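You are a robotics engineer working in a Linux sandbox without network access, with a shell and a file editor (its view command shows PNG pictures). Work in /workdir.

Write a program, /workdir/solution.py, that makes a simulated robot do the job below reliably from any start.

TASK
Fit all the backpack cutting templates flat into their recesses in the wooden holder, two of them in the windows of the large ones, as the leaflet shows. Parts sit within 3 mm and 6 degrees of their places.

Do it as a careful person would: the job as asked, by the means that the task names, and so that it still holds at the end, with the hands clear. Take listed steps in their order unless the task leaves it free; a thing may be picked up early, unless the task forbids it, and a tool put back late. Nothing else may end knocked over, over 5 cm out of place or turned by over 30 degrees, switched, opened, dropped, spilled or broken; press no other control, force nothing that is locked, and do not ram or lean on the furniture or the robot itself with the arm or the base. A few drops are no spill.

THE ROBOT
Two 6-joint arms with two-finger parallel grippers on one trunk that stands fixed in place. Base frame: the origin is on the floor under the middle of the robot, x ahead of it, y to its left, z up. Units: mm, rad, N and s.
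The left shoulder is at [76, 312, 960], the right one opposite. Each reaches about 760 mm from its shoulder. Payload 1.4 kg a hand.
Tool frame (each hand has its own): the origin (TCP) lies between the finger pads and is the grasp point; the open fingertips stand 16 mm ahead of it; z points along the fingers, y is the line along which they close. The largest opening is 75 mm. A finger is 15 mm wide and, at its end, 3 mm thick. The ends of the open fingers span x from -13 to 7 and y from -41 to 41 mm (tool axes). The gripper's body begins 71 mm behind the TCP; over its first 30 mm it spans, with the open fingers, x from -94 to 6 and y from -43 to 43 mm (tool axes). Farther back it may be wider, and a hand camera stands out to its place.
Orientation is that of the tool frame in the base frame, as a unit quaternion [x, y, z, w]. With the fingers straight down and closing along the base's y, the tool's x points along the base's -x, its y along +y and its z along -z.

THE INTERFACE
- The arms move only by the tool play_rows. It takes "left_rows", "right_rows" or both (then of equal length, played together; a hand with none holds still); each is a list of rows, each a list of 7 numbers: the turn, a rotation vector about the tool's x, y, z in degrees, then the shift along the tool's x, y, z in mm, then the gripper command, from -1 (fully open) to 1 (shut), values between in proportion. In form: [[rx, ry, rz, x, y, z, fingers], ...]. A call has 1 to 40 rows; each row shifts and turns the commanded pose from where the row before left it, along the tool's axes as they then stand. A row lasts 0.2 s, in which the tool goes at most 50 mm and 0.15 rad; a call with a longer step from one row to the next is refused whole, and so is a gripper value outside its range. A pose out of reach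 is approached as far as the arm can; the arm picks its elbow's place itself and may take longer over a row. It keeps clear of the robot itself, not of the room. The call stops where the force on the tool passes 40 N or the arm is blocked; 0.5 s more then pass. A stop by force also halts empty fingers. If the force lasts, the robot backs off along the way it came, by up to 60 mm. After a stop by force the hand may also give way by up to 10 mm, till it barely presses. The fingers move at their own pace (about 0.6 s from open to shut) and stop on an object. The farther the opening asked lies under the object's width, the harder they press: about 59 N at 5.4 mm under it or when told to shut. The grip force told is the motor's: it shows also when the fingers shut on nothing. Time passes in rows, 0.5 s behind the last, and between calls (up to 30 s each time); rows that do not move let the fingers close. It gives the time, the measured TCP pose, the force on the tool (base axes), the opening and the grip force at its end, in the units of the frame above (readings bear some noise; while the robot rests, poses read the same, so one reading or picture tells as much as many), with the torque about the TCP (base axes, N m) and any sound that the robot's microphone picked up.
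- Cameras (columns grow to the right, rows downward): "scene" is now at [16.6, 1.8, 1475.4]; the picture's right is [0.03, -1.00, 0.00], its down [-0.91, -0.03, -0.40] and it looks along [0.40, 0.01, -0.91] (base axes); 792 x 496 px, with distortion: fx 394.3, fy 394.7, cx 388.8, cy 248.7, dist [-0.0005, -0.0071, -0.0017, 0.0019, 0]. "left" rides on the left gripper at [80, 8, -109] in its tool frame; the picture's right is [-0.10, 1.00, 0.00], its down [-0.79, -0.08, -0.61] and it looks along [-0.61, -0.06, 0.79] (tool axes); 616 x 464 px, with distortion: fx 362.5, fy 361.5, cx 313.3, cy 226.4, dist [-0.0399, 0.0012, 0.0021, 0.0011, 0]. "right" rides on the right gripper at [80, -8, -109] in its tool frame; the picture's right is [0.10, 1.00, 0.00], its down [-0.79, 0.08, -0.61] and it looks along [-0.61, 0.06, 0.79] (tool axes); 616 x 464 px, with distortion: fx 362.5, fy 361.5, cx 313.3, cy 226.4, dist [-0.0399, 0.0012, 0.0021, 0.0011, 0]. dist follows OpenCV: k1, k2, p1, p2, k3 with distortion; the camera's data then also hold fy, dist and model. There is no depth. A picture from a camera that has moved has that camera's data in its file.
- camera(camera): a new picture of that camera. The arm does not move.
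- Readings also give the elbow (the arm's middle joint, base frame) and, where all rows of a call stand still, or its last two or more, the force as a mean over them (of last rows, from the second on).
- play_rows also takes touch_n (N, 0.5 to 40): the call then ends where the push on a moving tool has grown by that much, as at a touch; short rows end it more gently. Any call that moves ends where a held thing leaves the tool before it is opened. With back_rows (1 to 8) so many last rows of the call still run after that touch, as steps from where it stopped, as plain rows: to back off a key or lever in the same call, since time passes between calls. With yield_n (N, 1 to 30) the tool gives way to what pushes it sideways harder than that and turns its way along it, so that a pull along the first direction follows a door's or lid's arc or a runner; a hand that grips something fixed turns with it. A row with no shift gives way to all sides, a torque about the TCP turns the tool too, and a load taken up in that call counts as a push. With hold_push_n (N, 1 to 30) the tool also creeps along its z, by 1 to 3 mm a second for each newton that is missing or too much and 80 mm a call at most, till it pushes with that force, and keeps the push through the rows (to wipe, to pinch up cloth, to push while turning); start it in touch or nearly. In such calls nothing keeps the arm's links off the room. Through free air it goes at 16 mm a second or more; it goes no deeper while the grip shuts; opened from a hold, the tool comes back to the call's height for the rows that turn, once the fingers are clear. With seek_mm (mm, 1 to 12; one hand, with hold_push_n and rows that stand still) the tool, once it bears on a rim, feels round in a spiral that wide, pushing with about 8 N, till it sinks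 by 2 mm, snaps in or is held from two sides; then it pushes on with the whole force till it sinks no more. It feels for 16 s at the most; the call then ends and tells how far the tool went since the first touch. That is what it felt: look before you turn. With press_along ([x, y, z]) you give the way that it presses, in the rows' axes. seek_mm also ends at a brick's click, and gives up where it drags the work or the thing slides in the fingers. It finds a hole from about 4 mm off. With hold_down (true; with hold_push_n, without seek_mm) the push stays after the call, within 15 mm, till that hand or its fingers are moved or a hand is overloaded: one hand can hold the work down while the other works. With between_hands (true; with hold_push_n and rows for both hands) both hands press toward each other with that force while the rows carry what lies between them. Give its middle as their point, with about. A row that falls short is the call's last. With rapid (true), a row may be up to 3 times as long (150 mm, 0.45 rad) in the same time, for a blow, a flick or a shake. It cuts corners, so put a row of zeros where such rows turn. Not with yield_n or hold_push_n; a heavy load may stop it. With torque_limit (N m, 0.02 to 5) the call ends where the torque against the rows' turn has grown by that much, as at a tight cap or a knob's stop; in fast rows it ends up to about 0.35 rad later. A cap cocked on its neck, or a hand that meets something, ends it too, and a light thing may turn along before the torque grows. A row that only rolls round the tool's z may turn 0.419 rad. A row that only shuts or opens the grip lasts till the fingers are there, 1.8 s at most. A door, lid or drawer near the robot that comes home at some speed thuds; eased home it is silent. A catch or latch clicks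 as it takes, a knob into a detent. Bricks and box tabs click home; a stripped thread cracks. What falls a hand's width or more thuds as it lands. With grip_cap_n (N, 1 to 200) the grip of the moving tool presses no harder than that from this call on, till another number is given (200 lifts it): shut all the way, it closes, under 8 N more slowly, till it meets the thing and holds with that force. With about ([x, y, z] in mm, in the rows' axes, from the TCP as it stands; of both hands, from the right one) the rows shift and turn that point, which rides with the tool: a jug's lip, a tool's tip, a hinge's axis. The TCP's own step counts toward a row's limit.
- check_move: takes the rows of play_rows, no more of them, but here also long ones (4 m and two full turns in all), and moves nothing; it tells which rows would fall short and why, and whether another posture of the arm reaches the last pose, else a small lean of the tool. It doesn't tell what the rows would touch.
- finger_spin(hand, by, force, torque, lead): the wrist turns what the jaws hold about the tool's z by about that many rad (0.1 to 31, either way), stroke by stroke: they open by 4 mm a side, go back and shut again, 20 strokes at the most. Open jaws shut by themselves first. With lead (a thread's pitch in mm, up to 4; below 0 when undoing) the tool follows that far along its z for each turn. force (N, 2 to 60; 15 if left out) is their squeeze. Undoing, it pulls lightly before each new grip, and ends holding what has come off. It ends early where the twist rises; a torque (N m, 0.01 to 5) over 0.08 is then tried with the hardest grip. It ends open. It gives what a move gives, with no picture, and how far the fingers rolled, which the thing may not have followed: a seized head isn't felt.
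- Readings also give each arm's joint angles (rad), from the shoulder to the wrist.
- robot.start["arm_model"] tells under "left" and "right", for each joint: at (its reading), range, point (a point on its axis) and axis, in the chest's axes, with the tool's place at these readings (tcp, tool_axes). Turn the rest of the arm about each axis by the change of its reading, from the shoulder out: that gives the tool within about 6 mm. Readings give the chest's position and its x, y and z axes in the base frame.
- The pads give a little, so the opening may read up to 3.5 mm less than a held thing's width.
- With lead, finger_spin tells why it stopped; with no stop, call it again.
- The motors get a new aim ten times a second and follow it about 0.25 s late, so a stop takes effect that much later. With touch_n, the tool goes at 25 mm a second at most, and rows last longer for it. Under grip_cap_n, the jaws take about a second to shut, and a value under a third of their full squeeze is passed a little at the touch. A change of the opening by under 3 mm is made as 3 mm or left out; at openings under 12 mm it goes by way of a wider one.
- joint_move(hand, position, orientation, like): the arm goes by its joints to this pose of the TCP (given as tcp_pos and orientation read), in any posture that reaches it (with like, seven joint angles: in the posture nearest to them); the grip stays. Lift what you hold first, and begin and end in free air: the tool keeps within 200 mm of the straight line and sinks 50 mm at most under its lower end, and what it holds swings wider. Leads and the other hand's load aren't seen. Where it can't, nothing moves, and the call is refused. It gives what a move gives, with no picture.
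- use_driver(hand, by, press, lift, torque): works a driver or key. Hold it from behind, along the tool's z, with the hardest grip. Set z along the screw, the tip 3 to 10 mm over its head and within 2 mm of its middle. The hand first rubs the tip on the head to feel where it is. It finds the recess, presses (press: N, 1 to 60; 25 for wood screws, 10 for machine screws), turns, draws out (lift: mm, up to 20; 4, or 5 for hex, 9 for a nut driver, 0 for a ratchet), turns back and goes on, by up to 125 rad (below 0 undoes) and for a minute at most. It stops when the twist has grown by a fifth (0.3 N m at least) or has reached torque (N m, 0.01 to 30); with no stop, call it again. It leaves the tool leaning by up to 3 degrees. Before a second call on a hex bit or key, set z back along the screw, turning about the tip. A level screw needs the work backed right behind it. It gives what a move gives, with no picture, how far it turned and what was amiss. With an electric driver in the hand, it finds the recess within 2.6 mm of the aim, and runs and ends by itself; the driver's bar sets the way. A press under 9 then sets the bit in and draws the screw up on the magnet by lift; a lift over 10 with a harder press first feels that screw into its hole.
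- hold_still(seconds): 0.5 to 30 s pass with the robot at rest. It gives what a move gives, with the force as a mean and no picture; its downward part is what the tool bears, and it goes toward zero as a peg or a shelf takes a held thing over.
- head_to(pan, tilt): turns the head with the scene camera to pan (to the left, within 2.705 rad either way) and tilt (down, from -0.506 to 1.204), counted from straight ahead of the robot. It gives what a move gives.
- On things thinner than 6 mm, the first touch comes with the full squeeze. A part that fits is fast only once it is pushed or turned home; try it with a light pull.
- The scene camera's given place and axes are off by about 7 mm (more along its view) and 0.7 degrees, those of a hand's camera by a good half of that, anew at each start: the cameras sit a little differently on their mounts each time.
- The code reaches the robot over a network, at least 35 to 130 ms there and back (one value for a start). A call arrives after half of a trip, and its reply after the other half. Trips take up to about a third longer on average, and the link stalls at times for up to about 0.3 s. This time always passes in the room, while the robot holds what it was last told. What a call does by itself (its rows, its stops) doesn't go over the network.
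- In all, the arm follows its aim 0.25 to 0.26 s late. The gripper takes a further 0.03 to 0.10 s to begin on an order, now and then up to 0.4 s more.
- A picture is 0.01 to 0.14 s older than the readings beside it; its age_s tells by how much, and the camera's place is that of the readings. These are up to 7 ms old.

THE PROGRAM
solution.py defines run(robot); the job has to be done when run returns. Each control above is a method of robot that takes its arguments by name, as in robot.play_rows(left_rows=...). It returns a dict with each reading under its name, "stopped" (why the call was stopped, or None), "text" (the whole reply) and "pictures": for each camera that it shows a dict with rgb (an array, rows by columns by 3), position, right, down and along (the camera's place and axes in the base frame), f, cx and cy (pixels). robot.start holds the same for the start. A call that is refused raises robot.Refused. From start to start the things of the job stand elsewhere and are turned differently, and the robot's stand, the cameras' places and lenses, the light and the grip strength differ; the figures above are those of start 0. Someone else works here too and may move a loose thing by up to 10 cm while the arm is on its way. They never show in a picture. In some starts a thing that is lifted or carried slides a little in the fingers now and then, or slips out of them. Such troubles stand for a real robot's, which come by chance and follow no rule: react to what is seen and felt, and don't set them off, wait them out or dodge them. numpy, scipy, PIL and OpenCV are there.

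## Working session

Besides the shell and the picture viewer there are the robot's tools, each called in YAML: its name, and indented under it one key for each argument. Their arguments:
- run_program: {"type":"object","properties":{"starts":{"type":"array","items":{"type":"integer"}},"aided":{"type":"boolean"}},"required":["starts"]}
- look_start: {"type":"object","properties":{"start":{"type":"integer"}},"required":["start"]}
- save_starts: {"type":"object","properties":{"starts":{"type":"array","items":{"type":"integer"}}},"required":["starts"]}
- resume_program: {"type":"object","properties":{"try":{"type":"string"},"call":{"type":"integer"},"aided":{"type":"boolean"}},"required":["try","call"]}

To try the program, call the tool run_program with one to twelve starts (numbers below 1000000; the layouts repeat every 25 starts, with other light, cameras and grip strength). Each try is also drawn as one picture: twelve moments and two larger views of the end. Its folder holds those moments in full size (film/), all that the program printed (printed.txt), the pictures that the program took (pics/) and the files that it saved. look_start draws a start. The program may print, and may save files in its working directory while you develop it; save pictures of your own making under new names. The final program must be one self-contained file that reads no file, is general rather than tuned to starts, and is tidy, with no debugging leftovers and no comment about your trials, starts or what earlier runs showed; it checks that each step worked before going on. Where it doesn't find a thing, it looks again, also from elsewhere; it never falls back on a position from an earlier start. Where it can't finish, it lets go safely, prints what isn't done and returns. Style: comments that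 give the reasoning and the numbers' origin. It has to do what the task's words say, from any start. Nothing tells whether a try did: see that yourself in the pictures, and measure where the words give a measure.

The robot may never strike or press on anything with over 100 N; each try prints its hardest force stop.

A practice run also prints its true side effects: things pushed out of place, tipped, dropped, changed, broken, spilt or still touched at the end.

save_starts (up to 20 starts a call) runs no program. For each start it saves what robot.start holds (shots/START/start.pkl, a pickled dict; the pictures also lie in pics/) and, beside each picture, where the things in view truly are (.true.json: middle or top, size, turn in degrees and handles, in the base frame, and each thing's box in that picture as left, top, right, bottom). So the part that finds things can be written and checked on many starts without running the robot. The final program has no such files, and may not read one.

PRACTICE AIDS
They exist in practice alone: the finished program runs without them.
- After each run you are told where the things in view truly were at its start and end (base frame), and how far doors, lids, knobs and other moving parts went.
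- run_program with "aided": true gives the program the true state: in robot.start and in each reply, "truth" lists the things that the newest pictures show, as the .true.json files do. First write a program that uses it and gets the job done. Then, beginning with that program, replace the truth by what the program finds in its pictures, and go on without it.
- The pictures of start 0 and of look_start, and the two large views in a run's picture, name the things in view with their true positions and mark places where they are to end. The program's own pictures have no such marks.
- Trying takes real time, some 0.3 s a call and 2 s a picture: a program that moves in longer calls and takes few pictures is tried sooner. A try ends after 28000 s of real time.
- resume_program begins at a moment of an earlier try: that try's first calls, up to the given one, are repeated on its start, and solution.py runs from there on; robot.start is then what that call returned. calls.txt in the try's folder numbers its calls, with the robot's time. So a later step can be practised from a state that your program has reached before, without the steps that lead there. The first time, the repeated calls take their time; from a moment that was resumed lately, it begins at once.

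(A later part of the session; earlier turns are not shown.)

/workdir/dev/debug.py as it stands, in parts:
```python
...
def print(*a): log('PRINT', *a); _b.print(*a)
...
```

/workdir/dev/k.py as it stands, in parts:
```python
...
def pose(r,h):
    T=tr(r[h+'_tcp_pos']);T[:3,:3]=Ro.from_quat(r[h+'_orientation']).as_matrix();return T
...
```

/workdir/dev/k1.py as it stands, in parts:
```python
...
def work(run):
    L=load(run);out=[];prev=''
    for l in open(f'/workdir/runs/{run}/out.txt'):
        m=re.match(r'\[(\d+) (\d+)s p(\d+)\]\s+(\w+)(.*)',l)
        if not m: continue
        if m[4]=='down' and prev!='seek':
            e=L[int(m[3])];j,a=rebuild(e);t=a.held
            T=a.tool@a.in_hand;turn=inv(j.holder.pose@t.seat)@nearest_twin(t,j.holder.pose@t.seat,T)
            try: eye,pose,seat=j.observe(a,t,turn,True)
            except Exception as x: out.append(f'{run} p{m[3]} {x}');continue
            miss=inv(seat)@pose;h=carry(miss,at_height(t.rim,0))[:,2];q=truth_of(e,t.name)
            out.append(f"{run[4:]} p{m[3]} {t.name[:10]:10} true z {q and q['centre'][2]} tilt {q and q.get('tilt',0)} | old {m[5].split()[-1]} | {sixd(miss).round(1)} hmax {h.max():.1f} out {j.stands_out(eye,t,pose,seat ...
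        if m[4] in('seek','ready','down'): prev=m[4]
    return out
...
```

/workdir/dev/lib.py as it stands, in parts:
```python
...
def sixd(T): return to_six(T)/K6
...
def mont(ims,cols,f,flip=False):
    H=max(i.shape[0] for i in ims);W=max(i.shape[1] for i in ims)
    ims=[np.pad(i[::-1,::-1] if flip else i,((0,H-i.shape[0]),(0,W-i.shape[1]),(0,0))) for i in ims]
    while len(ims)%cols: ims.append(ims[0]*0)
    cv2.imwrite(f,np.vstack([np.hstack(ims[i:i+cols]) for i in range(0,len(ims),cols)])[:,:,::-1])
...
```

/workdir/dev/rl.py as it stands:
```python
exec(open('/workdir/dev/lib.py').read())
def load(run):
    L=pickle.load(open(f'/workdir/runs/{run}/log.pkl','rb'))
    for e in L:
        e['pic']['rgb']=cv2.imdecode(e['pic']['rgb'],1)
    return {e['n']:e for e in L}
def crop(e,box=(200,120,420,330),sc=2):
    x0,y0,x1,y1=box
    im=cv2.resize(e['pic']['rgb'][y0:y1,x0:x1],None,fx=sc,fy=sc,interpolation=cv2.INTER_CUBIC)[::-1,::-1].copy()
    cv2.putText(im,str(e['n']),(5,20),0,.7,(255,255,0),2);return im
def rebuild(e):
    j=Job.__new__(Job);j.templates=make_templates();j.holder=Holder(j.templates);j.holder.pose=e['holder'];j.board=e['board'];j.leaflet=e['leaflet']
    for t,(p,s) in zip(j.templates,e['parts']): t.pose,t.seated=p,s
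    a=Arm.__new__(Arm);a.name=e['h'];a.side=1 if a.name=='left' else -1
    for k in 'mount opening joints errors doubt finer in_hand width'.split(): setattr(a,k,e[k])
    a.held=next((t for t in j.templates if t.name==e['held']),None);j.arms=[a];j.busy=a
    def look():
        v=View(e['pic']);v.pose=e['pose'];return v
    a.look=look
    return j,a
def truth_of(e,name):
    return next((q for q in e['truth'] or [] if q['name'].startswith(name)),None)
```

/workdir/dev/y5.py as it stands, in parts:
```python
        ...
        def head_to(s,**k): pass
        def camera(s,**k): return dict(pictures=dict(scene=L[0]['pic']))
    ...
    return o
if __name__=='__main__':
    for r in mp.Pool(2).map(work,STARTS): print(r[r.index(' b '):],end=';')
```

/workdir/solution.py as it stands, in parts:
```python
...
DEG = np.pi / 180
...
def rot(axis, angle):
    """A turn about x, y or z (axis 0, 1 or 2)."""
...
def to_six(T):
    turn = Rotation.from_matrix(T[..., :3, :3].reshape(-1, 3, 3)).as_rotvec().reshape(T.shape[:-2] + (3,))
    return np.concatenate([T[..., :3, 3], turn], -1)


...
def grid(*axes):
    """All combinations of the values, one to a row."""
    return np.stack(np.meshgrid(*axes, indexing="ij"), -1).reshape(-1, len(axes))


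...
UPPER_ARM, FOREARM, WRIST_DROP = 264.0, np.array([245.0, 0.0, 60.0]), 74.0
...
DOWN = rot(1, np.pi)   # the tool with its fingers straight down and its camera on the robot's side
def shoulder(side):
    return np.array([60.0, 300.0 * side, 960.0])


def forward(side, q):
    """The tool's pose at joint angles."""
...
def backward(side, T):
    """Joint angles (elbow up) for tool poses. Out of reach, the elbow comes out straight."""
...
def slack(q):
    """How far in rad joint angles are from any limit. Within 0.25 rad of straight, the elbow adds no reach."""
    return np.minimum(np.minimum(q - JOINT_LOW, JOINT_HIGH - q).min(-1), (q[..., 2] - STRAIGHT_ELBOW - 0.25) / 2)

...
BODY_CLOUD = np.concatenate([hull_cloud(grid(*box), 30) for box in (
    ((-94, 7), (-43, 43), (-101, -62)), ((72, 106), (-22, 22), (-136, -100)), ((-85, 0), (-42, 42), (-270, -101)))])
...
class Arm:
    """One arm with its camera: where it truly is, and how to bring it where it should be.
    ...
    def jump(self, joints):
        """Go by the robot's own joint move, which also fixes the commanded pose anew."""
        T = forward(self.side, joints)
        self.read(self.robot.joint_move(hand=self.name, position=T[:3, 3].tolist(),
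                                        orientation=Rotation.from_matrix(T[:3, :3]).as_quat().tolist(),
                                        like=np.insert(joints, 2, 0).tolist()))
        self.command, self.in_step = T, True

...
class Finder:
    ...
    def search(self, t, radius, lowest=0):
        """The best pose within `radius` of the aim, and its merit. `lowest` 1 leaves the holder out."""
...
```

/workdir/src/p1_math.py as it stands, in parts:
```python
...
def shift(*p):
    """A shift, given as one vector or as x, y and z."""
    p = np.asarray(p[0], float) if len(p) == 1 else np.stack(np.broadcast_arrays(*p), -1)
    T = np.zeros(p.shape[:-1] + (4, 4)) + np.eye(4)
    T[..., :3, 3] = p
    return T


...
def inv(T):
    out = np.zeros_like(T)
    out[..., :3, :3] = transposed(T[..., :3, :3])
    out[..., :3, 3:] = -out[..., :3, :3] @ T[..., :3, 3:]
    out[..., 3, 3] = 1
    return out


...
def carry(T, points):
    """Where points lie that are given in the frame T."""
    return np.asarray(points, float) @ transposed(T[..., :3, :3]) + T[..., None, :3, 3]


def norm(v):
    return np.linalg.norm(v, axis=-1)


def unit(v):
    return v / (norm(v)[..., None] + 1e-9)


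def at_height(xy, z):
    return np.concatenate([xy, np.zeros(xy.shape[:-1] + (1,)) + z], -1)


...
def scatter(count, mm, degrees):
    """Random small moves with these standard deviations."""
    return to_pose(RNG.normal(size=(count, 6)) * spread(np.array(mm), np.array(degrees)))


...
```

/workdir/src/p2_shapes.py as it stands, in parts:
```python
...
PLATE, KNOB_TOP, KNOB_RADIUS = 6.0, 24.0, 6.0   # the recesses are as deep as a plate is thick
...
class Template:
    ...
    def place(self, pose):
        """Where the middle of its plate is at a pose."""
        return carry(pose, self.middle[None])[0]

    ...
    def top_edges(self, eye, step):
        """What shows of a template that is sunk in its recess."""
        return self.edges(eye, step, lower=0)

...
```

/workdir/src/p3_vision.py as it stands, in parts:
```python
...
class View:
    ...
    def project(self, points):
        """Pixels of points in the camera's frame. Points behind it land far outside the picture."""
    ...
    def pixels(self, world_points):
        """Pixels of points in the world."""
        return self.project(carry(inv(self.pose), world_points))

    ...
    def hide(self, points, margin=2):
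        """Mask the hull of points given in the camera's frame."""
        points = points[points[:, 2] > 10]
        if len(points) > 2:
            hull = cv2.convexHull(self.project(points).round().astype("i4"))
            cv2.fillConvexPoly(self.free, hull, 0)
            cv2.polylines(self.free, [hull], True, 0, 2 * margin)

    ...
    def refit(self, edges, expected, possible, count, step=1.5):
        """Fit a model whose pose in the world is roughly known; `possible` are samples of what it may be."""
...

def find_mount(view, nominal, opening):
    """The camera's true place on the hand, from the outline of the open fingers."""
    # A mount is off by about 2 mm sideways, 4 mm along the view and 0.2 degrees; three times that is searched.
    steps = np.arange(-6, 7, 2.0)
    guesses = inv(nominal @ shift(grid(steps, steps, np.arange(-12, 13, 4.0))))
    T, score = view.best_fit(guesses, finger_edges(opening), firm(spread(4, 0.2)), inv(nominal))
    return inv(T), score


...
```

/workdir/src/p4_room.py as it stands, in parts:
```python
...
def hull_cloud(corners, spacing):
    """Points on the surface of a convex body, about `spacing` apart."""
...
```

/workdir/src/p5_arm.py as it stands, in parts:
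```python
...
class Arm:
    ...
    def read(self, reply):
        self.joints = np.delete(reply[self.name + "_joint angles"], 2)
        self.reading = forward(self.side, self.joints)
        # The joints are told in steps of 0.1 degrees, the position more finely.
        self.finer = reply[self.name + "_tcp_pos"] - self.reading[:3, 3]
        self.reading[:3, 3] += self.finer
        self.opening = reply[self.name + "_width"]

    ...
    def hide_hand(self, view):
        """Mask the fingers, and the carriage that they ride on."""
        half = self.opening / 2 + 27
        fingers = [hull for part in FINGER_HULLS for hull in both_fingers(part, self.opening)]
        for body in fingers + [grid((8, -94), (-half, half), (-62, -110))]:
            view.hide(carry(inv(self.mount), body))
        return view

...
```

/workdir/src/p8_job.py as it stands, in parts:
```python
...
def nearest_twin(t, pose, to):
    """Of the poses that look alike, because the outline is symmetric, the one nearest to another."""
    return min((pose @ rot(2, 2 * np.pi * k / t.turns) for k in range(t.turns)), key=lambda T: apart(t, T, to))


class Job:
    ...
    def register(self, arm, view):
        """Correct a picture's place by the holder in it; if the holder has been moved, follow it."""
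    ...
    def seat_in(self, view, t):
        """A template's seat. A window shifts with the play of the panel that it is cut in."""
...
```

```bash
cd /workdir; export OMP_NUM_THREADS=1 OPENBLAS_NUM_THREADS=1; cat dev/lib.py | head -30; cat > dev/i1.py <<'E'
exec(open('/workdir/dev/rl.py').read())
L=load(sys.argv[1]); name=sys.argv[2]; ims=[]
for n in map(int,sys.argv[3].split(',')):
    e=L[n]; j,a=rebuild(e); t=next(t for t in j.templates if t.name==name)
    view=a.hide_hand(a.look()); j.register(a,view)
    seat=nearest_twin(t,j.seat_in(view,t),t.pose)
    sunk, score = view.refit(t.top_edges, seat, seat @ scatter(200, [0.8, 0.8, 0.5], [0.5, 0.5, 1.5]), 12)
    free, better = view.refit(t.top_edges, seat, seat @ shift(0, 0, 3) @ scatter(200, 4, 5), 200)
    print(n,score,better,sixd(inv(seat)@free),'eye',carry(inv(seat),view.pose[None,:3,3]), [view.score((inv(view.pose)@p)[None],t.marks,1.5)[0] for p in (sunk,free)])
    c=view.pixels(t.place(seat)[None])[0].astype(int); sc=4; h=75
    x0,y0=max(0,c[0]-h),max(0,c[1]-h)
    base=cv2.resize(e['pic']['rgb'][y0:y0+2*h,x0:x0+2*h],None,fx=sc,fy=sc,interpolation=cv2.INTER_CUBIC)
    ims.append(base.copy())
    for p in (sunk,free):
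        im=base.copy(); T=inv(view.pose)@p
        pts,_,k,w=t.top_edges(inv(T)[None,:3,3],1.5)
        for uv,ww in zip(view.project(carry(T,pts[0])),w[0]):
            if ww>0: cv2.circle(im,tuple(((uv-[x0,y0]+.5)*sc).astype(int)),1,(0,0,255),-1)
        ims.append(im)
mont(ims,3,'/workdir/v/i1.png')
E
python dev/i1.py 026_start109 "left gusset" 171,172
```

```text
import sys,glob,pickle,time
for f in sorted(glob.glob('/workdir/src/p[0-9]*.py')): exec(compile(open(f).read(),f,'exec'))
np.set_printoptions(precision=2,suppress=True,linewidth=170)
K6=np.array([1,1,1,DEG,DEG,DEG])
def sixd(T): return to_six(T)/K6
def draw(v,T,edges,step=1.5,sc=2,im=None,flip=True):
    if im is None: im=cv2.resize(v.rgb,None,fx=sc,fy=sc,interpolation=cv2.INTER_CUBIC)
    P=edges(inv(T[None])[:,:3,3],step)[0][0];uv=v.project(carry(T,P));d,st,w,_,_=v.measure(T[None],edges,2,step)
    for a,w_,s_,d_ in zip(uv,w[0],st[0],d[0]):
        if w_>0: cv2.circle(im,tuple(((a+.5)*sc*16-8).astype(int)),12+2*sc,(0,255,0) if s_>.5 and abs(d_)<1 else (255,0,0),-1,cv2.LINE_AA,4)
    return im
def mont(ims,cols,f,flip=False):
    H=max(i.shape[0] for i in ims);W=max(i.shape[1] for i in ims)
    ims=[np.pad(i[::-1,::-1] if flip else i,((0,H-i.shape[0]),(0,W-i.shape[1]),(0,0))) for i in ims]
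    while len(ims)%cols: ims.append(ims[0]*0)
    cv2.imwrite(f,np.vstack([np.hstack(ims[i:i+cols]) for i in range(0,len(ims),cols)])[:,:,::-1])
def read_pose(r,h):
    T=shift(r[h+'_tcp_pos']);T[:3,:3]=Rotation.from_quat(r[h+'_orientation']).as_matrix();return T
import json
def truth_list(s):
    return json.load(open(glob.glob(f'/workdir/shots/{s}/pics/*scene*.true.json')[0]))['things']
def holder_true(s):
    t=[t for t in truth_list(s) if t['name'].startswith('back panel')][0]['centre'];return shift(t[0]-32,t[1]-232,786)@rot(2,-np.pi/2)
def flat_true(t,tr_):
    c=np.r_[(t.rim.max(0)+t.rim.min(0))/2,12];return shift(tr_['centre'])@rot(2,np.radians(tr_['yaw']+90)-np.pi/2)@shift(-c)
def log(*a): pass
171 0.7271462745989671 0.746999178902126 [ 0.61  0.8  -0.02  0.82 -0.13 -0.3 ] eye [[   3.11 -189.27  144.05]] [array([0.84]), array([0.77])]
172 0.4818902526541874 0.6520968828217673 [-0.47 -0.5   2.79  0.03 -6.39  0.55] eye [[-206.62  -42.53  110.41]] [array([0.48]), array([0.67])]
```

View /workdir/v/i1.png

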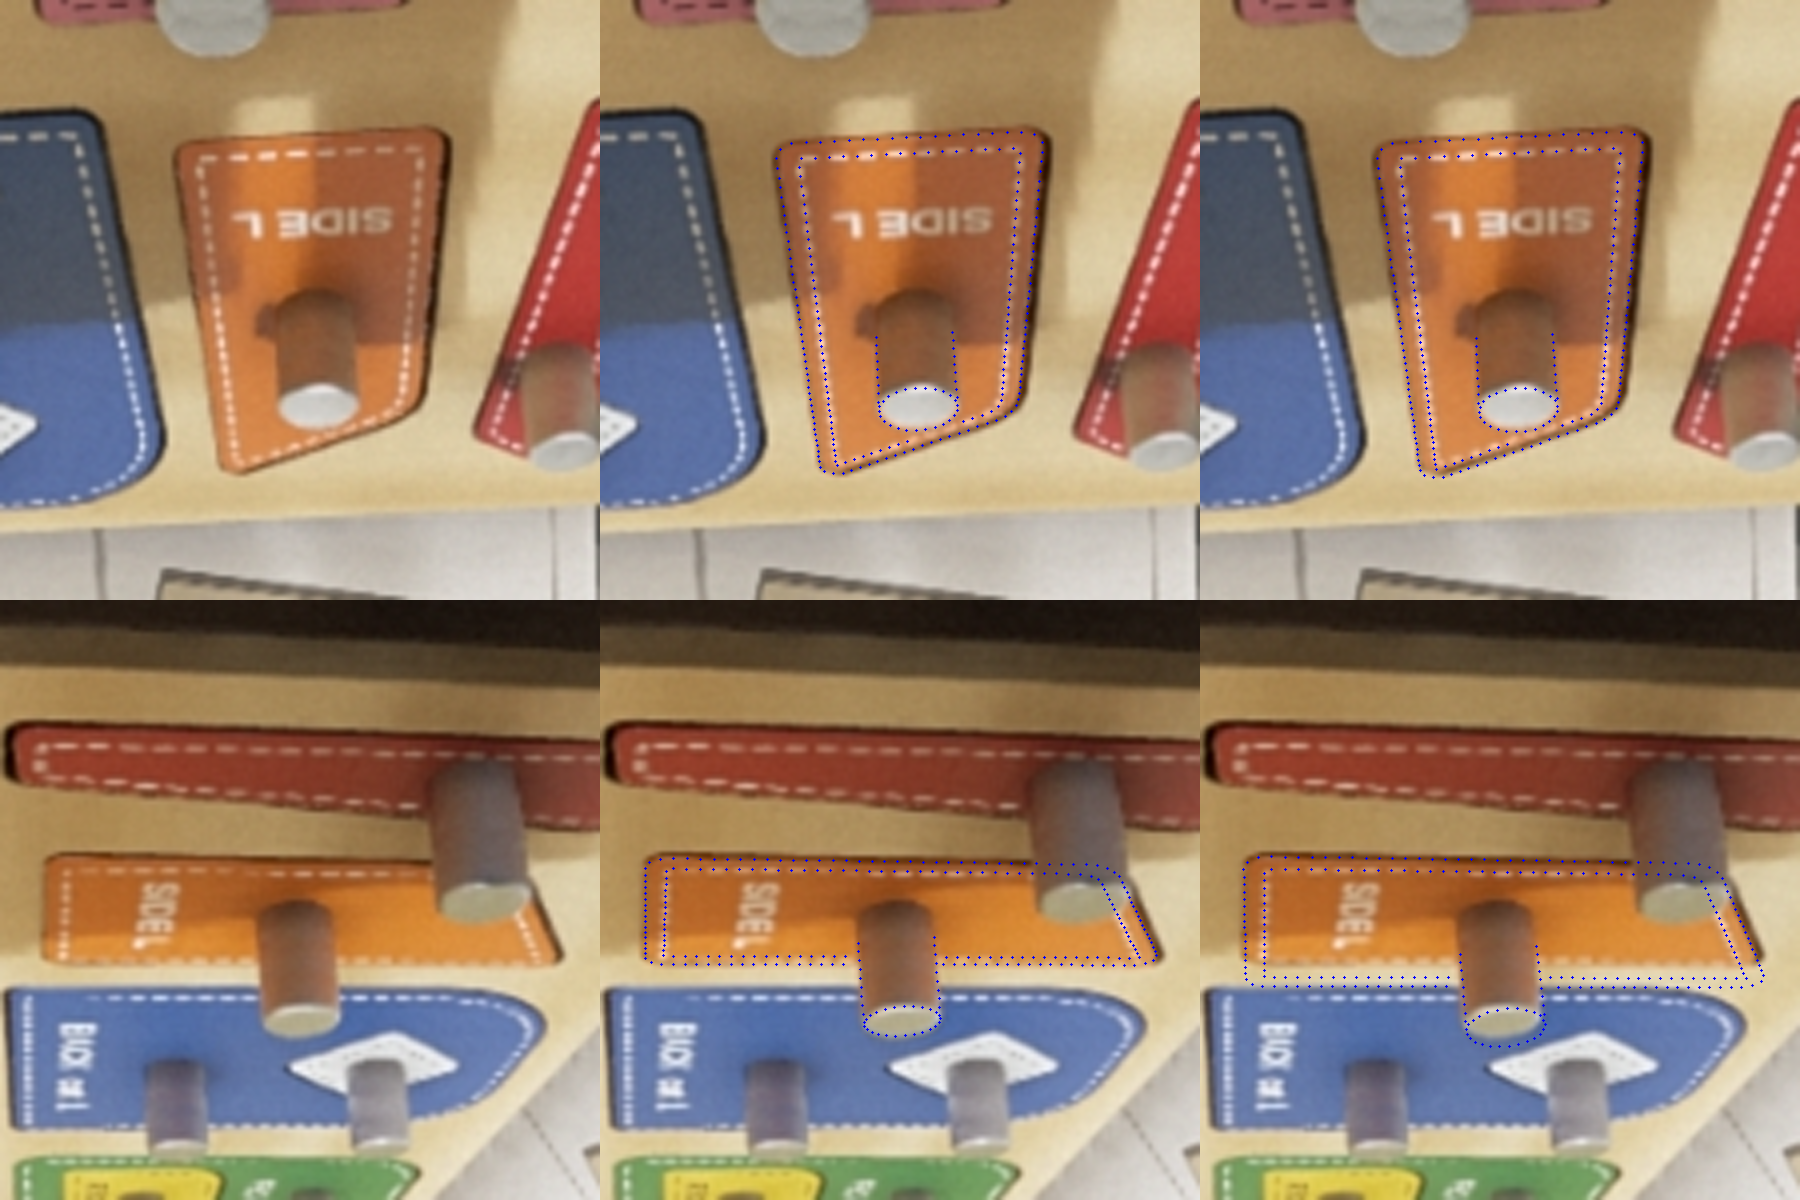

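```bash
cd /workdir; export OMP_NUM_THREADS=1 OPENBLAS_NUM_THREADS=1; ls runs | sed 's/_.*//' | uniq -c | tail -14; python - <<'E'
import glob,re
for f in sorted(glob.glob('runs/0[12]*/out.txt')):
    if f<'runs/015': continue
    bad=[(m[1],m[2],m[3]) for m in re.finditer(r'p(\d+)\]\s+inspect ([a-z ]+?) [-\d].* (-?[\d.]+)\n',open(f).read()) if float(m[3])>1.0]
    if bad: print(f.split('/')[1],bad[:10])
E
```

```text
     12 013
      4 014
      4 015
      4 016
     12 017
     12 018
      1 019
      1 020
      1 021
      1 022
      1 023
     12 024
     12 025
      4 026
017_start37 [('67', 'left gusset', '4.82')]
017_start47 [('101', 'handle', '3.02')]
018_start60 [('97', 'handle', '3.12'), ('98', 'handle', '3.16')]
024_start53 [('81', 'left strap', '7.44'), ('82', 'left strap', '4.78')]
024_start58 [('86', 'left strap', '8.17'), ('87', 'left strap', '8.35')]
026_start109 [('162', 'left gusset', '8.05'), ('163', 'left gusset', '7.86'), ('172', 'left gusset', '7.48'), ('173', 'left gusset', '7.42'), ('180', 'left gusset', '7.74'), ('181', 'left gusset', '7.4'), ('188', 'left gusset', '7.34'), ('189', 'left gusset', '7.47'), ('196', 'left gusset', '7.82'), ('197', 'left gusset', '7.67')]
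```

```bash
cd /workdir; export OMP_NUM_THREADS=1 OPENBLAS_NUM_THREADS=1; python - <<'E'
def edit(path, *pairs):
    s = open(path).read()
    for a, b in pairs:
        assert s.count(a) == 1, (path, a, s.count(a))
        s = s.replace(a, b)
    open(path, 'w').write(s)
edit('src/p3_vision.py', ('''def find_mount(''', '''class Stereo(View):
    """Pictures from several sides, fitted as one. Its poses are given in the frame that theirs are in."""

    def __init__(self, views):
        self.views, self.pose = views, np.eye(4)

    def measure(self, T, edges, reach, step):
        *parts, whole = zip(*(view.measure(inv(view.pose) @ T, edges, reach, step) for view in self.views))
        return *(np.concatenate(part, 1) for part in parts), sum(whole)


def find_mount('''))
E
cat > dev/i2.py <<'E'
exec(open('/workdir/dev/rl.py').read())
import re
def cases(run):
    txt=open(f'/workdir/runs/{run}/out.txt').read()
    ins=[(int(m[1]),m[2],float(m[3])) for m in re.finditer(r'p(\d+)\]\s+inspect ([a-z ]+?) [-\d].* (-?[\d.]+)\n',txt)]
    i=0
    while i<len(ins)-1:
        a,b=ins[i],ins[i+1]
        if a[1]==b[1] and b[0]==a[0]+1: yield a[1],(a[0],b[0]),(a[2],b[2]); i+=2
        else: i+=1
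def judge(L,name,ns,mask=1):
    views=[]
    for n in ns:
        j,a=rebuild(L[n]); t=next(t for t in j.templates if t.name==name)
        view=a.hide_hand(a.look()); j.register(a,view)
        for o in j.templates:
            if o.seated and o is not t and mask:
                view.hide(carry(inv(view.pose)@o.pose,o.knob_points),1)
        view.pose=inv(j.holder.pose)@view.pose; views.append(view)
    st=Stereo(views); seat=nearest_twin(t,t.seat,inv(j.holder.pose)@t.pose)
    sunk, score = st.refit(t.top_edges, seat, seat @ scatter(200, [1, 1, 0.5], [0.5, 0.5, 1.5]), 12)
    free, better = st.refit(t.top_edges, seat, seat @ shift(0, 0, 3) @ scatter(200, 4, 5), 200)
    h=[carry(p,at_height(t.rim,PLATE))[:,2].max() for p in (sunk,free)]
    marks=st.score(sunk[None],t.marks,1.5)[0][0]
    eyes=[unit(v.pose[:3,3]-seat[:3,3]) for v in views]
    q=truth_of(L[ns[-1]],name)
    return score,better,h[0],h[1],marks,np.degrees(np.arccos(eyes[0]@eyes[1])),norm((inv(seat)@sunk)[:2,3]),(q['centre'][2],q.get('tilt') or 0) if q else None
if __name__=='__main__':
  for run in sys.argv[1:]:
    L=load(run)
    for name,ns,outs in cases(run):
        r=judge(L,name,ns); print(run,name.replace(' ','_'),*ns,*outs,*np.round(r[:7],2),*(r[7] or (0,0)),flush=True)
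E
(timeout 560 python dev/i2.py 026_start109 024_start53 024_start66 024_start69 > v/i2a.txt 2>&1 &) ; timeout 560 python dev/i2.py 024_start58 026_start100 024_start73 024_start74 024_start70 > v/i2b.txt 2>&1; sleep 15; wc -l v/i2?.txt; grep gusset v/i2a.txt | head -30; cat v/i2?.txt | awk '$8-$7>0.03 || $9>1.2 || $10>1.8'
```

```text
  121 v/i2a.txt
  111 v/i2b.txt
  232 total
026_start109 left_gusset 73 74 -0.12 -0.34 0.69 0.7 0.58 0.77 0.81 46.5 0.69 792.0 0
026_start109 right_gusset 82 83 -0.01 -0.3 0.74 0.74 0.58 0.64 0.84 53.86 0.44 792.0 0
026_start109 right_gusset 145 146 -0.07 -0.41 0.74 0.74 0.58 0.64 0.83 55.1 0.5 792.0 0
026_start109 left_gusset 161 162 -0.01 8.05 0.61 0.62 0.38 0.37 0.67 65.93 0.96 792.0 0
026_start109 left_gusset 171 172 -0.02 7.48 0.59 0.6 0.3 0.37 0.68 65.7 0.59 792.0 0
026_start109 left_gusset 179 180 -0.11 7.74 0.59 0.62 0.33 4.06 0.71 66.25 0.57 792.0 0
026_start109 left_gusset 187 188 -0.33 7.34 0.58 0.59 0.39 0.53 0.67 66.18 0.07 792.0 0
026_start109 left_gusset 195 196 0.11 7.82 0.61 0.61 0.35 0.5 0.69 65.88 0.62 792.0 0
026_start109 left_gusset 203 204 -0.12 7.57 0.6 0.6 0.36 0.37 0.74 65.84 0.52 792.0 0
026_start109 left_gusset 211 212 0.04 7.32 0.58 0.62 0.36 3.86 0.68 66.24 0.56 792.0 0
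026_start109 left_gusset 220 221 -0.1 7.66 0.62 0.63 0.39 0.56 0.65 66.56 0.36 792.0 0
026_start109 left_gusset 229 230 -0.04 7.94 0.58 0.6 0.32 0.83 0.68 65.73 0.71 792.0 0
026_start109 right_gusset 238 239 -0.04 -0.42 0.75 0.75 0.56 0.58 0.83 54.71 0.58 792.0 0
026_start109 left_gusset 263 264 -0.12 7.45 0.6 0.61 0.48 0.63 0.66 66.52 0.3 792.0 0
026_start109 left_gusset 272 273 -0.43 7.75 0.65 0.65 0.44 0.48 0.69 66.2 0.27 792.0 0
026_start109 left_gusset 281 282 -0.26 8.03 0.6 0.6 0.42 0.8 0.62 66.19 0.21 792.0 0
026_start109 right_gusset 286 287 -0.03 -0.35 0.75 0.75 0.55 0.58 0.83 54.3 0.62 792.0 0
026_start109 left_gusset 302 303 -0.18 8.6 0.66 0.66 0.45 0.53 0.69 66.04 0.16 792.0 0
024_start53 left_gusset 63 64 0.14 -0.14 0.74 0.74 0.57 0.65 0.82 70.06 0.72 792.0 0
024_start53 right_gusset 72 73 0.02 -0.46 0.75 0.76 0.55 0.64 0.82 56.92 0.68 792.0 0
024_start53 right_gusset 124 125 0.02 -0.45 0.76 0.77 0.58 0.62 0.83 56.68 0.6 792.0 0
024_start53 left_gusset 140 141 -0.0 -0.05 0.75 0.76 0.58 0.63 0.83 68.52 0.87 792.0 0
024_start66 left_gusset 65 66 -0.22 0.04 0.73 0.73 0.58 0.64 0.86 55.88 0.62 792.0 0
024_start66 right_gusset 73 74 -0.0 -0.23 0.62 0.62 0.8 0.85 0.65 61.36 0.6 792.0 0
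024_start66 right_gusset 115 116 -0.07 -0.27 0.77 0.8 0.79 1.16 0.87 52.3 0.66 792.0 0
024_start66 left_gusset 131 132 -0.04 -0.33 0.76 0.76 0.55 0.64 0.85 55.35 0.77 792.0 0
024_start69 left_gusset 70 71 -0.31 -0.31 0.74 0.75 0.67 0.77 0.88 52.81 0.56 792.0 0
024_start69 right_gusset 78 79 -0.12 -0.46 0.76 0.76 0.55 0.59 0.81 66.36 0.42 792.0 0
024_start69 right_gusset 131 132 -0.36 -0.13 0.73 0.74 0.65 0.8 0.86 54.2 0.51 792.0 0
024_start69 left_gusset 147 148 -0.13 0.08 0.81 0.81 0.68 0.71 0.89 51.91 0.72 792.0 0
026_start109 left_gusset 179 180 -0.11 7.74 0.59 0.62 0.33 4.06 0.71 66.25 0.57 792.0 0
026_start109 left_gusset 211 212 0.04 7.32 0.58 0.62 0.36 3.86 0.68 66.24 0.56 792.0 0
024_start53 left_strap 81 82 7.44 4.78 0.42 0.71 0.62 5.16 0.34 1.74 1.48 793.0 21
024_start66 right_gusset 115 116 -0.07 -0.27 0.77 0.8 0.79 1.16 0.87 52.3 0.66 792.0 0
024_start58 left_strap 86 87 8.17 8.35 0.42 0.76 0.56 6.08 0.31 13.9 1.14 795.0 4
026_start100 bag_floor 117 118 -0.12 -0.53 0.71 0.74 0.71 1.14 0.89 56.26 0.58 792.0 0
024_start74 handle 92 93 0.0 -0.19 0.78 0.81 0.67 1.08 0.86 60.67 0.45 792.0 0
024_start70 bag_floor 112 113 -0.56 -0.11 0.76 0.79 0.78 1.19 0.91 55.6 0.57 792.0 0
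024_start70 bag_floor 124 125 -0.57 -0.09 0.76 0.79 0.78 1.46 0.91 54.7 0.59 792.0 0
```

```bash
cd /workdir; cat src/p[1-8]*.py > solution.py; cat >> solution.py <<'E'

import pickle, re
def log(*a): pass
def run(robot):
    arms = [Arm(robot, "left", 1), Arm(robot, "right", -1)]
    for a in arms: a.jump(a.parking)
    robot.head_to(pan=0, tilt=1.2); robot.camera(camera="scene")
    rng = np.random.default_rng(5); out = []
    while len(out) < 1400:
        a = arms[len(out) % 2]
        p = [rng.uniform(330, 440), a.side * rng.uniform(-330, 420), rng.uniform(750, 800) if rng.random() < .7 else rng.uniform(800, 950)]
        T = shift(p) @ rot(2, rng.uniform(-np.pi, np.pi)) @ rot(1, rng.uniform(0, 75) * DEG) @ rot(2, rng.uniform(-np.pi, np.pi)) @ DOWN
        line = shift(-5.0 * np.arange(32), 0, 0) @ T
        q = backward(a.side, line); ok = slack(q) > 0.03
        n = int(np.argmin(np.r_[ok, False]))
        if n < 14: continue
        if min(carry(line[0], BODY_CLOUD)[:, 2].min(), 760) < 745: continue
        if carry(line[n - 1], BODY_CLOUD)[:, 0].min() > 190 and abs(q[n - 1, 0]) < 1.1: continue
        path = np.r_[np.linspace(a.parking, q[0], 9)[1:-1], q[:n]]
        poses = forward(a.side, path)
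        steps = to_six(inv(np.r_[a.command[None], poses[:-1]]) @ poses)
        rows = np.c_[steps[:, 3:] / DEG, steps[:, :3], np.full(len(poses), -1)]
        try: text = robot.check_move(**{a.name + "_rows": rows.tolist()})["text"]
        except robot.Refused as e: text = "REFUSED " + str(e)
        out.append((a.side, path, text))
    pickle.dump(out, open("body.pkl", "wb"))
    print(sum("robot's body" in o[2] for o in out))
E
python -m py_compile solution.py
```

```text
(no output)
```

run_program:
  starts: [8]
  aided: true

```text
start 8: the program ran to its end; ended at 90 s after 1404 calls; force stops 0; side effects: none; picture: runs/027_start8/film.png
truly, at the start (base frame, mm): back panel template middle [514.0, 142.0, 780.0], turned 90.0 degrees; front panel template middle [514.0, -322.0, 780.0], turned -96.0 degrees; left gusset template middle [519.0, -408.0, 780.0], turned 90.0 degrees; right gusset template middle [517.0, 228.0, 780.0], turned -85.0 degrees; left strap template middle [546.0, 370.0, 762.0], turned -136.0 degrees; right strap template middle [515.0, -468.0, 780.0], turned 90.0 degrees; bag floor template middle [400.0, 245.0, 780.0], turned 90.0 degrees; side pocket template middle [400.0, -315.0, 780.0], turned 0.0 degrees; handle template middle [339.0, 92.0, 759.0], turned -91.0 degrees; front pocket template middle [400.0, -390.0, 780.0], turned 180.0 degrees; lash patch template middle [359.0, -480.0, 780.0], turned -13.0 degrees
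truly, at the end (base frame, mm): back panel template middle [514.0, 142.0, 780.0], turned 90.0 degrees; front panel template middle [514.0, -322.0, 780.0], turned -96.0 degrees; left gusset template middle [519.0, -408.0, 780.0], turned 90.0 degrees; right gusset template middle [517.0, 228.0, 780.0], turned -85.0 degrees; left strap template middle [546.0, 370.0, 762.0], turned -136.0 degrees; right strap template middle [515.0, -468.0, 780.0], turned 90.0 degrees; bag floor template middle [400.0, 245.0, 780.0], turned 90.0 degrees; side pocket template middle [400.0, -315.0, 780.0], turned 0.0 degrees; handle template middle [339.0, 92.0, 759.0], turned -91.0 degrees; front pocket template middle [400.0, -390.0, 780.0], turned 180.0 degrees; lash patch template middle [359.0, -480.0, 780.0], turned -13.0 degrees
777
```

```bash
cd /workdir; export OMP_NUM_THREADS=1 OPENBLAS_NUM_THREADS=1; cp final_025.py solution.py; ls runs/027_start8/pics; cat > dev/b1.py <<'E'
exec(open('/workdir/dev/lib.py').read())
import re, collections
D=pickle.load(open('/workdir/runs/027_start8/body.pkl','rb'))
B=[];OK=[];why=collections.Counter()
for side,path,text in D:
    m=re.search(r'\(row (\d+): ([^;)]*)',text)
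    why[m[2] if m else text[:30]]+=1
    n=int(m[1])-1 if m else len(path)
    OK+=[(side,q) for q in path[:n]]
    if m and 'body' in m[2] and n>8: B.append((side,path[n-1],path[n]))
def links(side,q):
    quarter=np.pi/2
    A=shift(shoulder(side))@rot(2,-side*q[...,0])@shift(20,0,0)@rot(1,q[...,1])
    E=A@shift(0,0,UPPER_ARM)@rot(1,q[...,2]-quarter)
    W=E@shift(FOREARM)@rot(1,q[...,3]-quarter)
    V=W@shift(0,0,-WRIST_DROP)@rot(0,side*(q[...,4]-quarter))
    return A,E,W,V,forward(side,q)
if __name__=='__main__':
    print(why,len(B),len(OK))
    boxes=(((-94, 7), (-43, 43), (-101, -62)), ((72, 106), (-22, 22), (-136, -100)), ((-85, 0), (-42, 42), (-270, -101)))
    for side,q0,q in B[:45]:
        A,E,W,V,T=links(side,q); 
        o=[carry(T,grid(*b)) for b in boxes]; o=[p[p[:,0].argmin()]*[1,side,1] for p in o]
        print(side,q.round(2),'W',(W[:3,3]*[1,side,1]).round(),'V',(V[:3,3]*[1,side,1]).round(),*[p.round() for p in o])
E
python dev/b1.py
```

```text
000_left.json
000_left.png
000_right.json
000_right.png
000_scene.json
000_scene.png
004_scene.json
004_scene.png
Counter({"the arm would meet the robot's body": 777, 'every row is in reach': 623}) 769 46253
1 [-0.15 -0.18  2.87  0.29  1.33 -1.61] W [ 192.  321. 1026.] V [205. 323. 953.] [172. 353. 871.] [178. 459. 885.] [ 140.  382. 1035.]
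-1 [-0.83  0.28  2.93 -0.46  1.17  1.56] W [152. 401. 965.] V [171. 422. 896.] [149. 430. 806.] [239. 321. 903.] [ 66. 424. 954.]
-1 [ 0.9   1.02  2.2  -1.37  1.28  1.51] W [237.  77. 849.] V [281.  22. 828.] [251. -45. 770.] [149. -55. 802.] [199. 109. 816.]
1 [-0.46  0.81  3.01 -1.33  0.91  0.97] W [154. 347. 913.] V [195. 367. 855.] [196. 307. 783.] [145. 223. 827.] [ 79. 369. 889.]
1 [ 0.77  0.45  2.16  1.07  1.72 -0.96] W [ 284.   84. 1016.] V [257. 111. 952.] [177. 119. 858.] [248. 246. 950.] [190. 109. 895.]
-1 [ 0.04  0.11  2.74 -0.16  1.4  -0.01] W [ 237.  292. 1005.] V [270. 291. 939.] [246. 239. 865.] [145. 270. 850.] [ 181.  271. 1018.]
-1 [0.92 0.7  1.84 0.36 1.56 0.95] W [288.  -2. 993.] V [298. -16. 921.] [255.  12. 842.] [153.  -5. 868.] [ 241.   44. 1007.]
-1 [ 1.04  0.8   2.23 -1.09  1.78  1.27] W [209.  44. 907.] V [244. -15. 880.] [ 244. -108.  876.] [ 147. -127.  836.] [142.  11. 938.]
-1 [ 1.22  0.69  1.86  0.41  1.78 -1.74] W [188. -53. 995.] V [192. -66. 922.] [154. -40. 841.] [307. -23. 917.] [ 119.  -23. 1006.]
1 [ 0.85  0.47  3.01 -0.99  2.31 -0.77] W [135. 215. 944.] V [165. 181. 885.] [184. 232. 809.] [149. 329. 841.] [ 50. 206. 910.]
1 [ 0.8   0.37  2.43  0.34  1.56 -1.36] W [237. 119. 994.] V [237. 119. 920.] [172. 100. 817.] [282. 227. 853.] [179. 107. 856.]
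-1 [ 1.07  0.48  2.26  0.22  1.74 -0.86] W [201.  43. 991.] V [207.  32. 919.] [167.  -6. 844.] [233. 146. 885.] [ 131.   14. 1008.]
1 [ 0.61 -0.07  2.89 -0.01  1.73  1.97] W [ 172.  223. 1010.] V [192. 209. 940.] [166. 163. 863.] [155.  63. 902.] [ 108.  178. 1021.]
-1 [-0.29  0.05  2.71  0.41  1.4   1.53] W [ 232.  352. 1018.] V [230. 351. 944.] [176. 377. 872.] [239. 230. 934.] [ 177.  398. 1040.]
-1 [-0.36 -0.23  2.8   0.08  1.88  0.36] W [ 194.  351. 1043.] V [226. 363. 977.] [184. 391. 899.] [129. 303. 873.] [ 136.  320. 1044.]
-1 [-0.23  0.18  2.6   0.52  1.04 -1.12] W [ 265.  348. 1011.] V [254. 345. 938.] [186. 300. 845.] [136. 395. 833.] [192. 316. 881.]
1 [-0.23  0.07  2.72  0.36  1.58 -1.51] W [ 234.  340. 1013.] V [233. 340. 939.] [175. 377. 836.] [168. 478. 874.] [179. 370. 875.]
-1 [ 0.03 -0.12  2.81  0.28  1.35 -0.78] W [ 210.  296. 1028.] V [222. 296. 955.] [168. 288. 880.] [113. 380. 886.] [ 146.  321. 1044.]
1 [ 0.48  0.45  2.86 -0.71  2.3  -0.42] W [195. 230. 946.] V [229. 212. 883.] [222. 250. 798.] [139. 317. 812.] [117. 175. 908.]
1 [ 0.29  0.57  2.34  0.75  1.6  -0.54] W [326. 222. 957.] V [290. 232. 893.] [183. 256. 835.] [160. 334. 907.] [206. 245. 866.]
-1 [ 0.77  0.05  2.76 -0.33  1.76 -0.06] W [ 182.  183. 1011.] V [214. 151. 952.] [197. 131. 863.] [137. 215. 834.] [106. 175. 999.]
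-1 [ 1.22  0.53  2.36 -0.14  2.33 -0.42] W [152.  44. 964.] V [162.  18. 896.] [179.  63. 816.] [162. 164. 846.] [ 55.  60. 931.]
1 [0.85 0.51 2.08 0.86 2.26 1.51] W [ 277.   54. 1015.] V [263.  70. 944.] [220. 124. 880.] [148.  55. 841.] [ 172.   25. 1009.]
-1 [ 1.15  0.48  2.45 -1.02  1.89  0.36] W [163.  69. 967.] V [191.   6. 942.] [186. -67. 885.] [138. -23. 800.] [ 79.  49. 945.]
1 [ 1.37  0.56  2.03 -0.31  2.28 -1.08] W [ 126.  -33. 1006.] V [137. -88. 958.] [ 143. -149.  887.] [210.   4. 926.] [ 21. -67. 972.]
1 [0.71 0.62 2.06 0.87 2.1  1.24] W [315.  80. 982.] V [293.  98. 914.] [234. 154. 869.] [151.  88. 854.] [ 228.   54. 1005.]
-1 [-0.15 -0.14  3.   -0.07  1.15  0.97] W [ 167.  317. 1002.] V [192. 320. 933.] [157. 271. 862.] [108. 192. 915.] [  98.  337. 1006.]
-1 [ 1.31  0.78  1.61  0.63  2.05 -0.46] W [ 169. -102. 1011.] V [ 171. -111.  937.] [ 158. -152.  855.] [183.   8. 911.] [  79. -146. 1005.]
-1 [-0.73  0.5   2.32  0.3   1.08 -0.1 ] W [269. 487. 976.] V [270. 487. 902.] [228. 465. 822.] [148. 403. 857.] [180. 527. 972.]
1 [ 0.93  0.49  2.24 -0.03  0.96 -1.17] W [238.  63. 994.] V [258.  37. 927.] [171. -32. 874.] [284.  72. 799.] [186.  -3. 897.]
-1 [0.63 0.77 1.99 1.1  2.14 1.32] W [342.  92. 946.] V [304. 121. 889.] [227. 206. 842.] [150. 131. 828.] [239. 178. 868.]
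-1 [-0.58 -0.3   2.56  0.89  0.75 -0.64] W [ 203.  393. 1103.] V [ 202.  392. 1029.] [174. 313. 989.] [ 75. 341. 957.] [ 113.  419. 1106.]
-1 [ 0.24  0.22  2.64  0.38  1.6  -0.62] W [257. 252. 998.] V [250. 254. 925.] [175. 270. 827.] [130. 356. 874.] [184. 263. 865.]
-1 [ 0.78  0.58  2.29  0.76  1.8  -0.66] W [265.  97. 961.] V [241. 121. 895.] [180. 211. 836.] [204. 281. 914.] [187. 186. 866.]
1 [0.02 0.16 2.68 0.13 1.6  0.75] W [ 251.  296. 1005.] V [263. 296. 932.] [209. 296. 856.] [144. 214. 878.] [ 186.  295. 1024.]
1 [ 0.35  0.06  2.76 -0.23  1.32  0.03] W [ 221.  242. 1011.] V [258. 228. 948.] [224. 178. 877.] [139. 236. 849.] [ 163.  245. 1019.]
-1 [1.05 0.37 2.34 0.06 2.26 0.14] W [ 196.   63. 1008.] V [210.  39. 939.] [207.  50. 847.] [140. 133. 839.] [ 94.  34. 972.]
1 [ 1.23  0.73  1.66  0.44  1.63 -1.74] W [ 195.  -83. 1020.] V [ 202. -105.  949.] [157. -91. 869.] [317. -70. 926.] [ 140.  -45. 1031.]
1 [-0.54  0.1   2.78  0.11  1.43  0.61] W [ 203.  386. 1001.] V [212. 392. 928.] [166. 360. 853.] [136. 263. 887.] [ 136.  374. 1019.]
-1 [1.27 1.05 1.1  0.53 1.89 0.31] W [ 207. -164. 1005.] V [ 216. -196.  939.] [ 186. -209.  852.] [ 135. -116.  834.] [ 118. -161.  999.]
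1 [-0.43  0.64  2.55  0.44  0.71  1.51] W [266. 394. 924.] V [234. 380. 859.] [173. 336. 804.] [280. 293. 931.] [173. 469. 908.]
-1 [ 1.01  0.44  2.17  0.47  1.67 -1.37] W [ 224.   40. 1017.] V [227.  36. 943.] [169.  33. 870.] [298. 133. 921.] [ 156.   37. 1039.]
1 [0.66 0.3  2.41 0.11 1.63 0.66] W [ 261.  142. 1015.] V [280. 128. 945.] [248.  74. 875.] [144.  98. 877.] [ 207.  101. 1037.]
1 [ 0.5   0.17  2.66  0.28  1.56 -1.5 ] W [ 233.  205. 1005.] V [234. 204. 931.] [175. 175. 865.] [264. 317. 898.] [ 177.  187. 1034.]
1 [ 0.95  0.22  2.41  0.4   1.79 -1.68] W [ 205.   97. 1033.] V [209.  91. 959.] [161. 106. 881.] [303. 168. 954.] [ 130.  103. 1047.]
```

View /workdir/runs/027_start8/pics/004_scene.png

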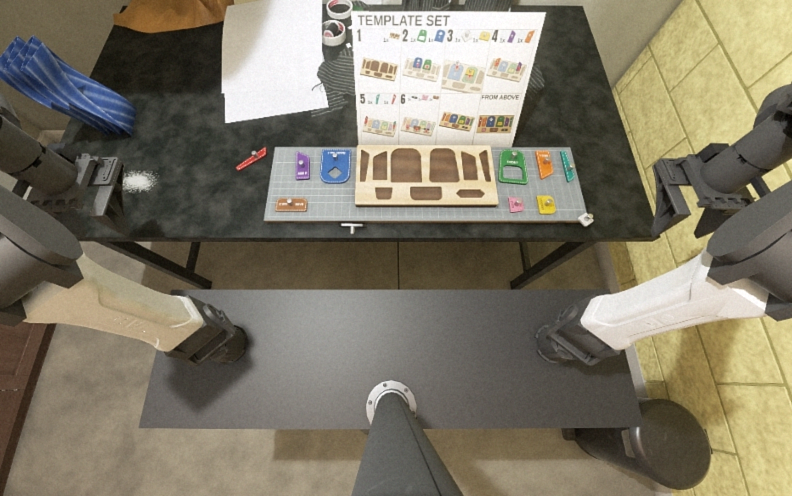

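```bash
cd /workdir; export OMP_NUM_THREADS=1 OPENBLAS_NUM_THREADS=1; cat runs/027_start8/pics/004_scene.json | head -40 | tr -d ' \n'; echo; cat > dev/b2.py <<'E'
__name__='x'
exec(open('/workdir/dev/b1.py').read())
# Which hand points do reach which (x,z) in the allowed poses?
boxes=(((-94, 7), (-43, 43), (-101, -62)), ((72, 106), (-22, 22), (-136, -100)), ((-85, 0), (-42, 42), (-270, -101)))
ims=[]
for b in boxes:
    cl=hull_cloud(grid(*b),12); H=np.zeros((110,80))
    for side in (1,-1):
        q=np.array([o[1] for o in OK if o[0]==side]); P=carry(forward(side,q),cl).reshape(-1,3)
        P=P[(np.abs(P[:,1])<330)]
        H+=np.histogram2d(P[:,2],P[:,0],(np.arange(600,1151,5),np.arange(-100,301,5)))[0]
    xs=[(600+5*i, -100+5*int(np.argmax(H[i]>0))) for i in range(24,100,2) if H[i].any()]
    print(b,xs)
E
python dev/b2.py
```

```text
{"position":[12.9,0.0,1472.6],"right":[0.0,-1.0,0.0],"down":[-0.932,0.0,-0.3626],"along":[0.3626,0.0,-0.932],"f":316.7,"cx":388.8,"cy":248.7,"fy":317.0,"dist":[-0.0005,-0.0071,-0.0017,0.0019,0],"model":"radial","age_s":0.081}
((-94, 7), (-43, 43), (-101, -62)) [(750, 195), (760, 170), (770, 165), (780, 160), (790, 160), (800, 150), (810, 150), (820, 155), (830, 155), (840, 140), (850, 145), (860, 150), (870, 110), (880, 95), (890, 85), (900, 75), (910, 65), (920, 75), (930, 70), (940, 65), (950, 65), (960, 60), (970, 55), (980, 60), (990, 65), (1000, 70), (1010, 85), (1020, 85), (1030, 105), (1040, 100), (1050, 100), (1060, 105), (1070, 140), (1080, 175)]
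((72, 106), (-22, 22), (-136, -100)) [(750, 150), (760, 135), (770, 135), (780, 140), (790, 140), (800, 140), (810, 135), (820, 135), (830, 115), (840, 90), (850, 75), (860, 60), (870, 50), (880, 55), (890, 45), (900, 40), (910, 45), (920, 55), (930, 45), (940, 55), (950, 60), (960, 35), (970, 35), (980, 20), (990, 35), (1000, 30), (1010, 40), (1020, 55), (1030, 40), (1040, 55), (1050, 65), (1060, 80), (1070, 125), (1080, 130), (1090, 150)]
((-85, 0), (-42, 42), (-270, -101)) [(760, 240), (770, 205), (780, 170), (790, 165), (800, 140), (810, 100), (820, 100), (830, 95), (840, 95), (850, 85), (860, 80), (870, 75), (880, 75), (890, 60), (900, 35), (910, 20), (920, 5), (930, -15), (940, -10), (950, -25), (960, -55), (970, -75), (980, -75), (990, -80), (1000, -80), (1010, -75), (1020, -75), (1030, -70), (1040, -65), (1050, -60), (1060, -55), (1070, -55), (1080, -50), (1090, -10)]
```

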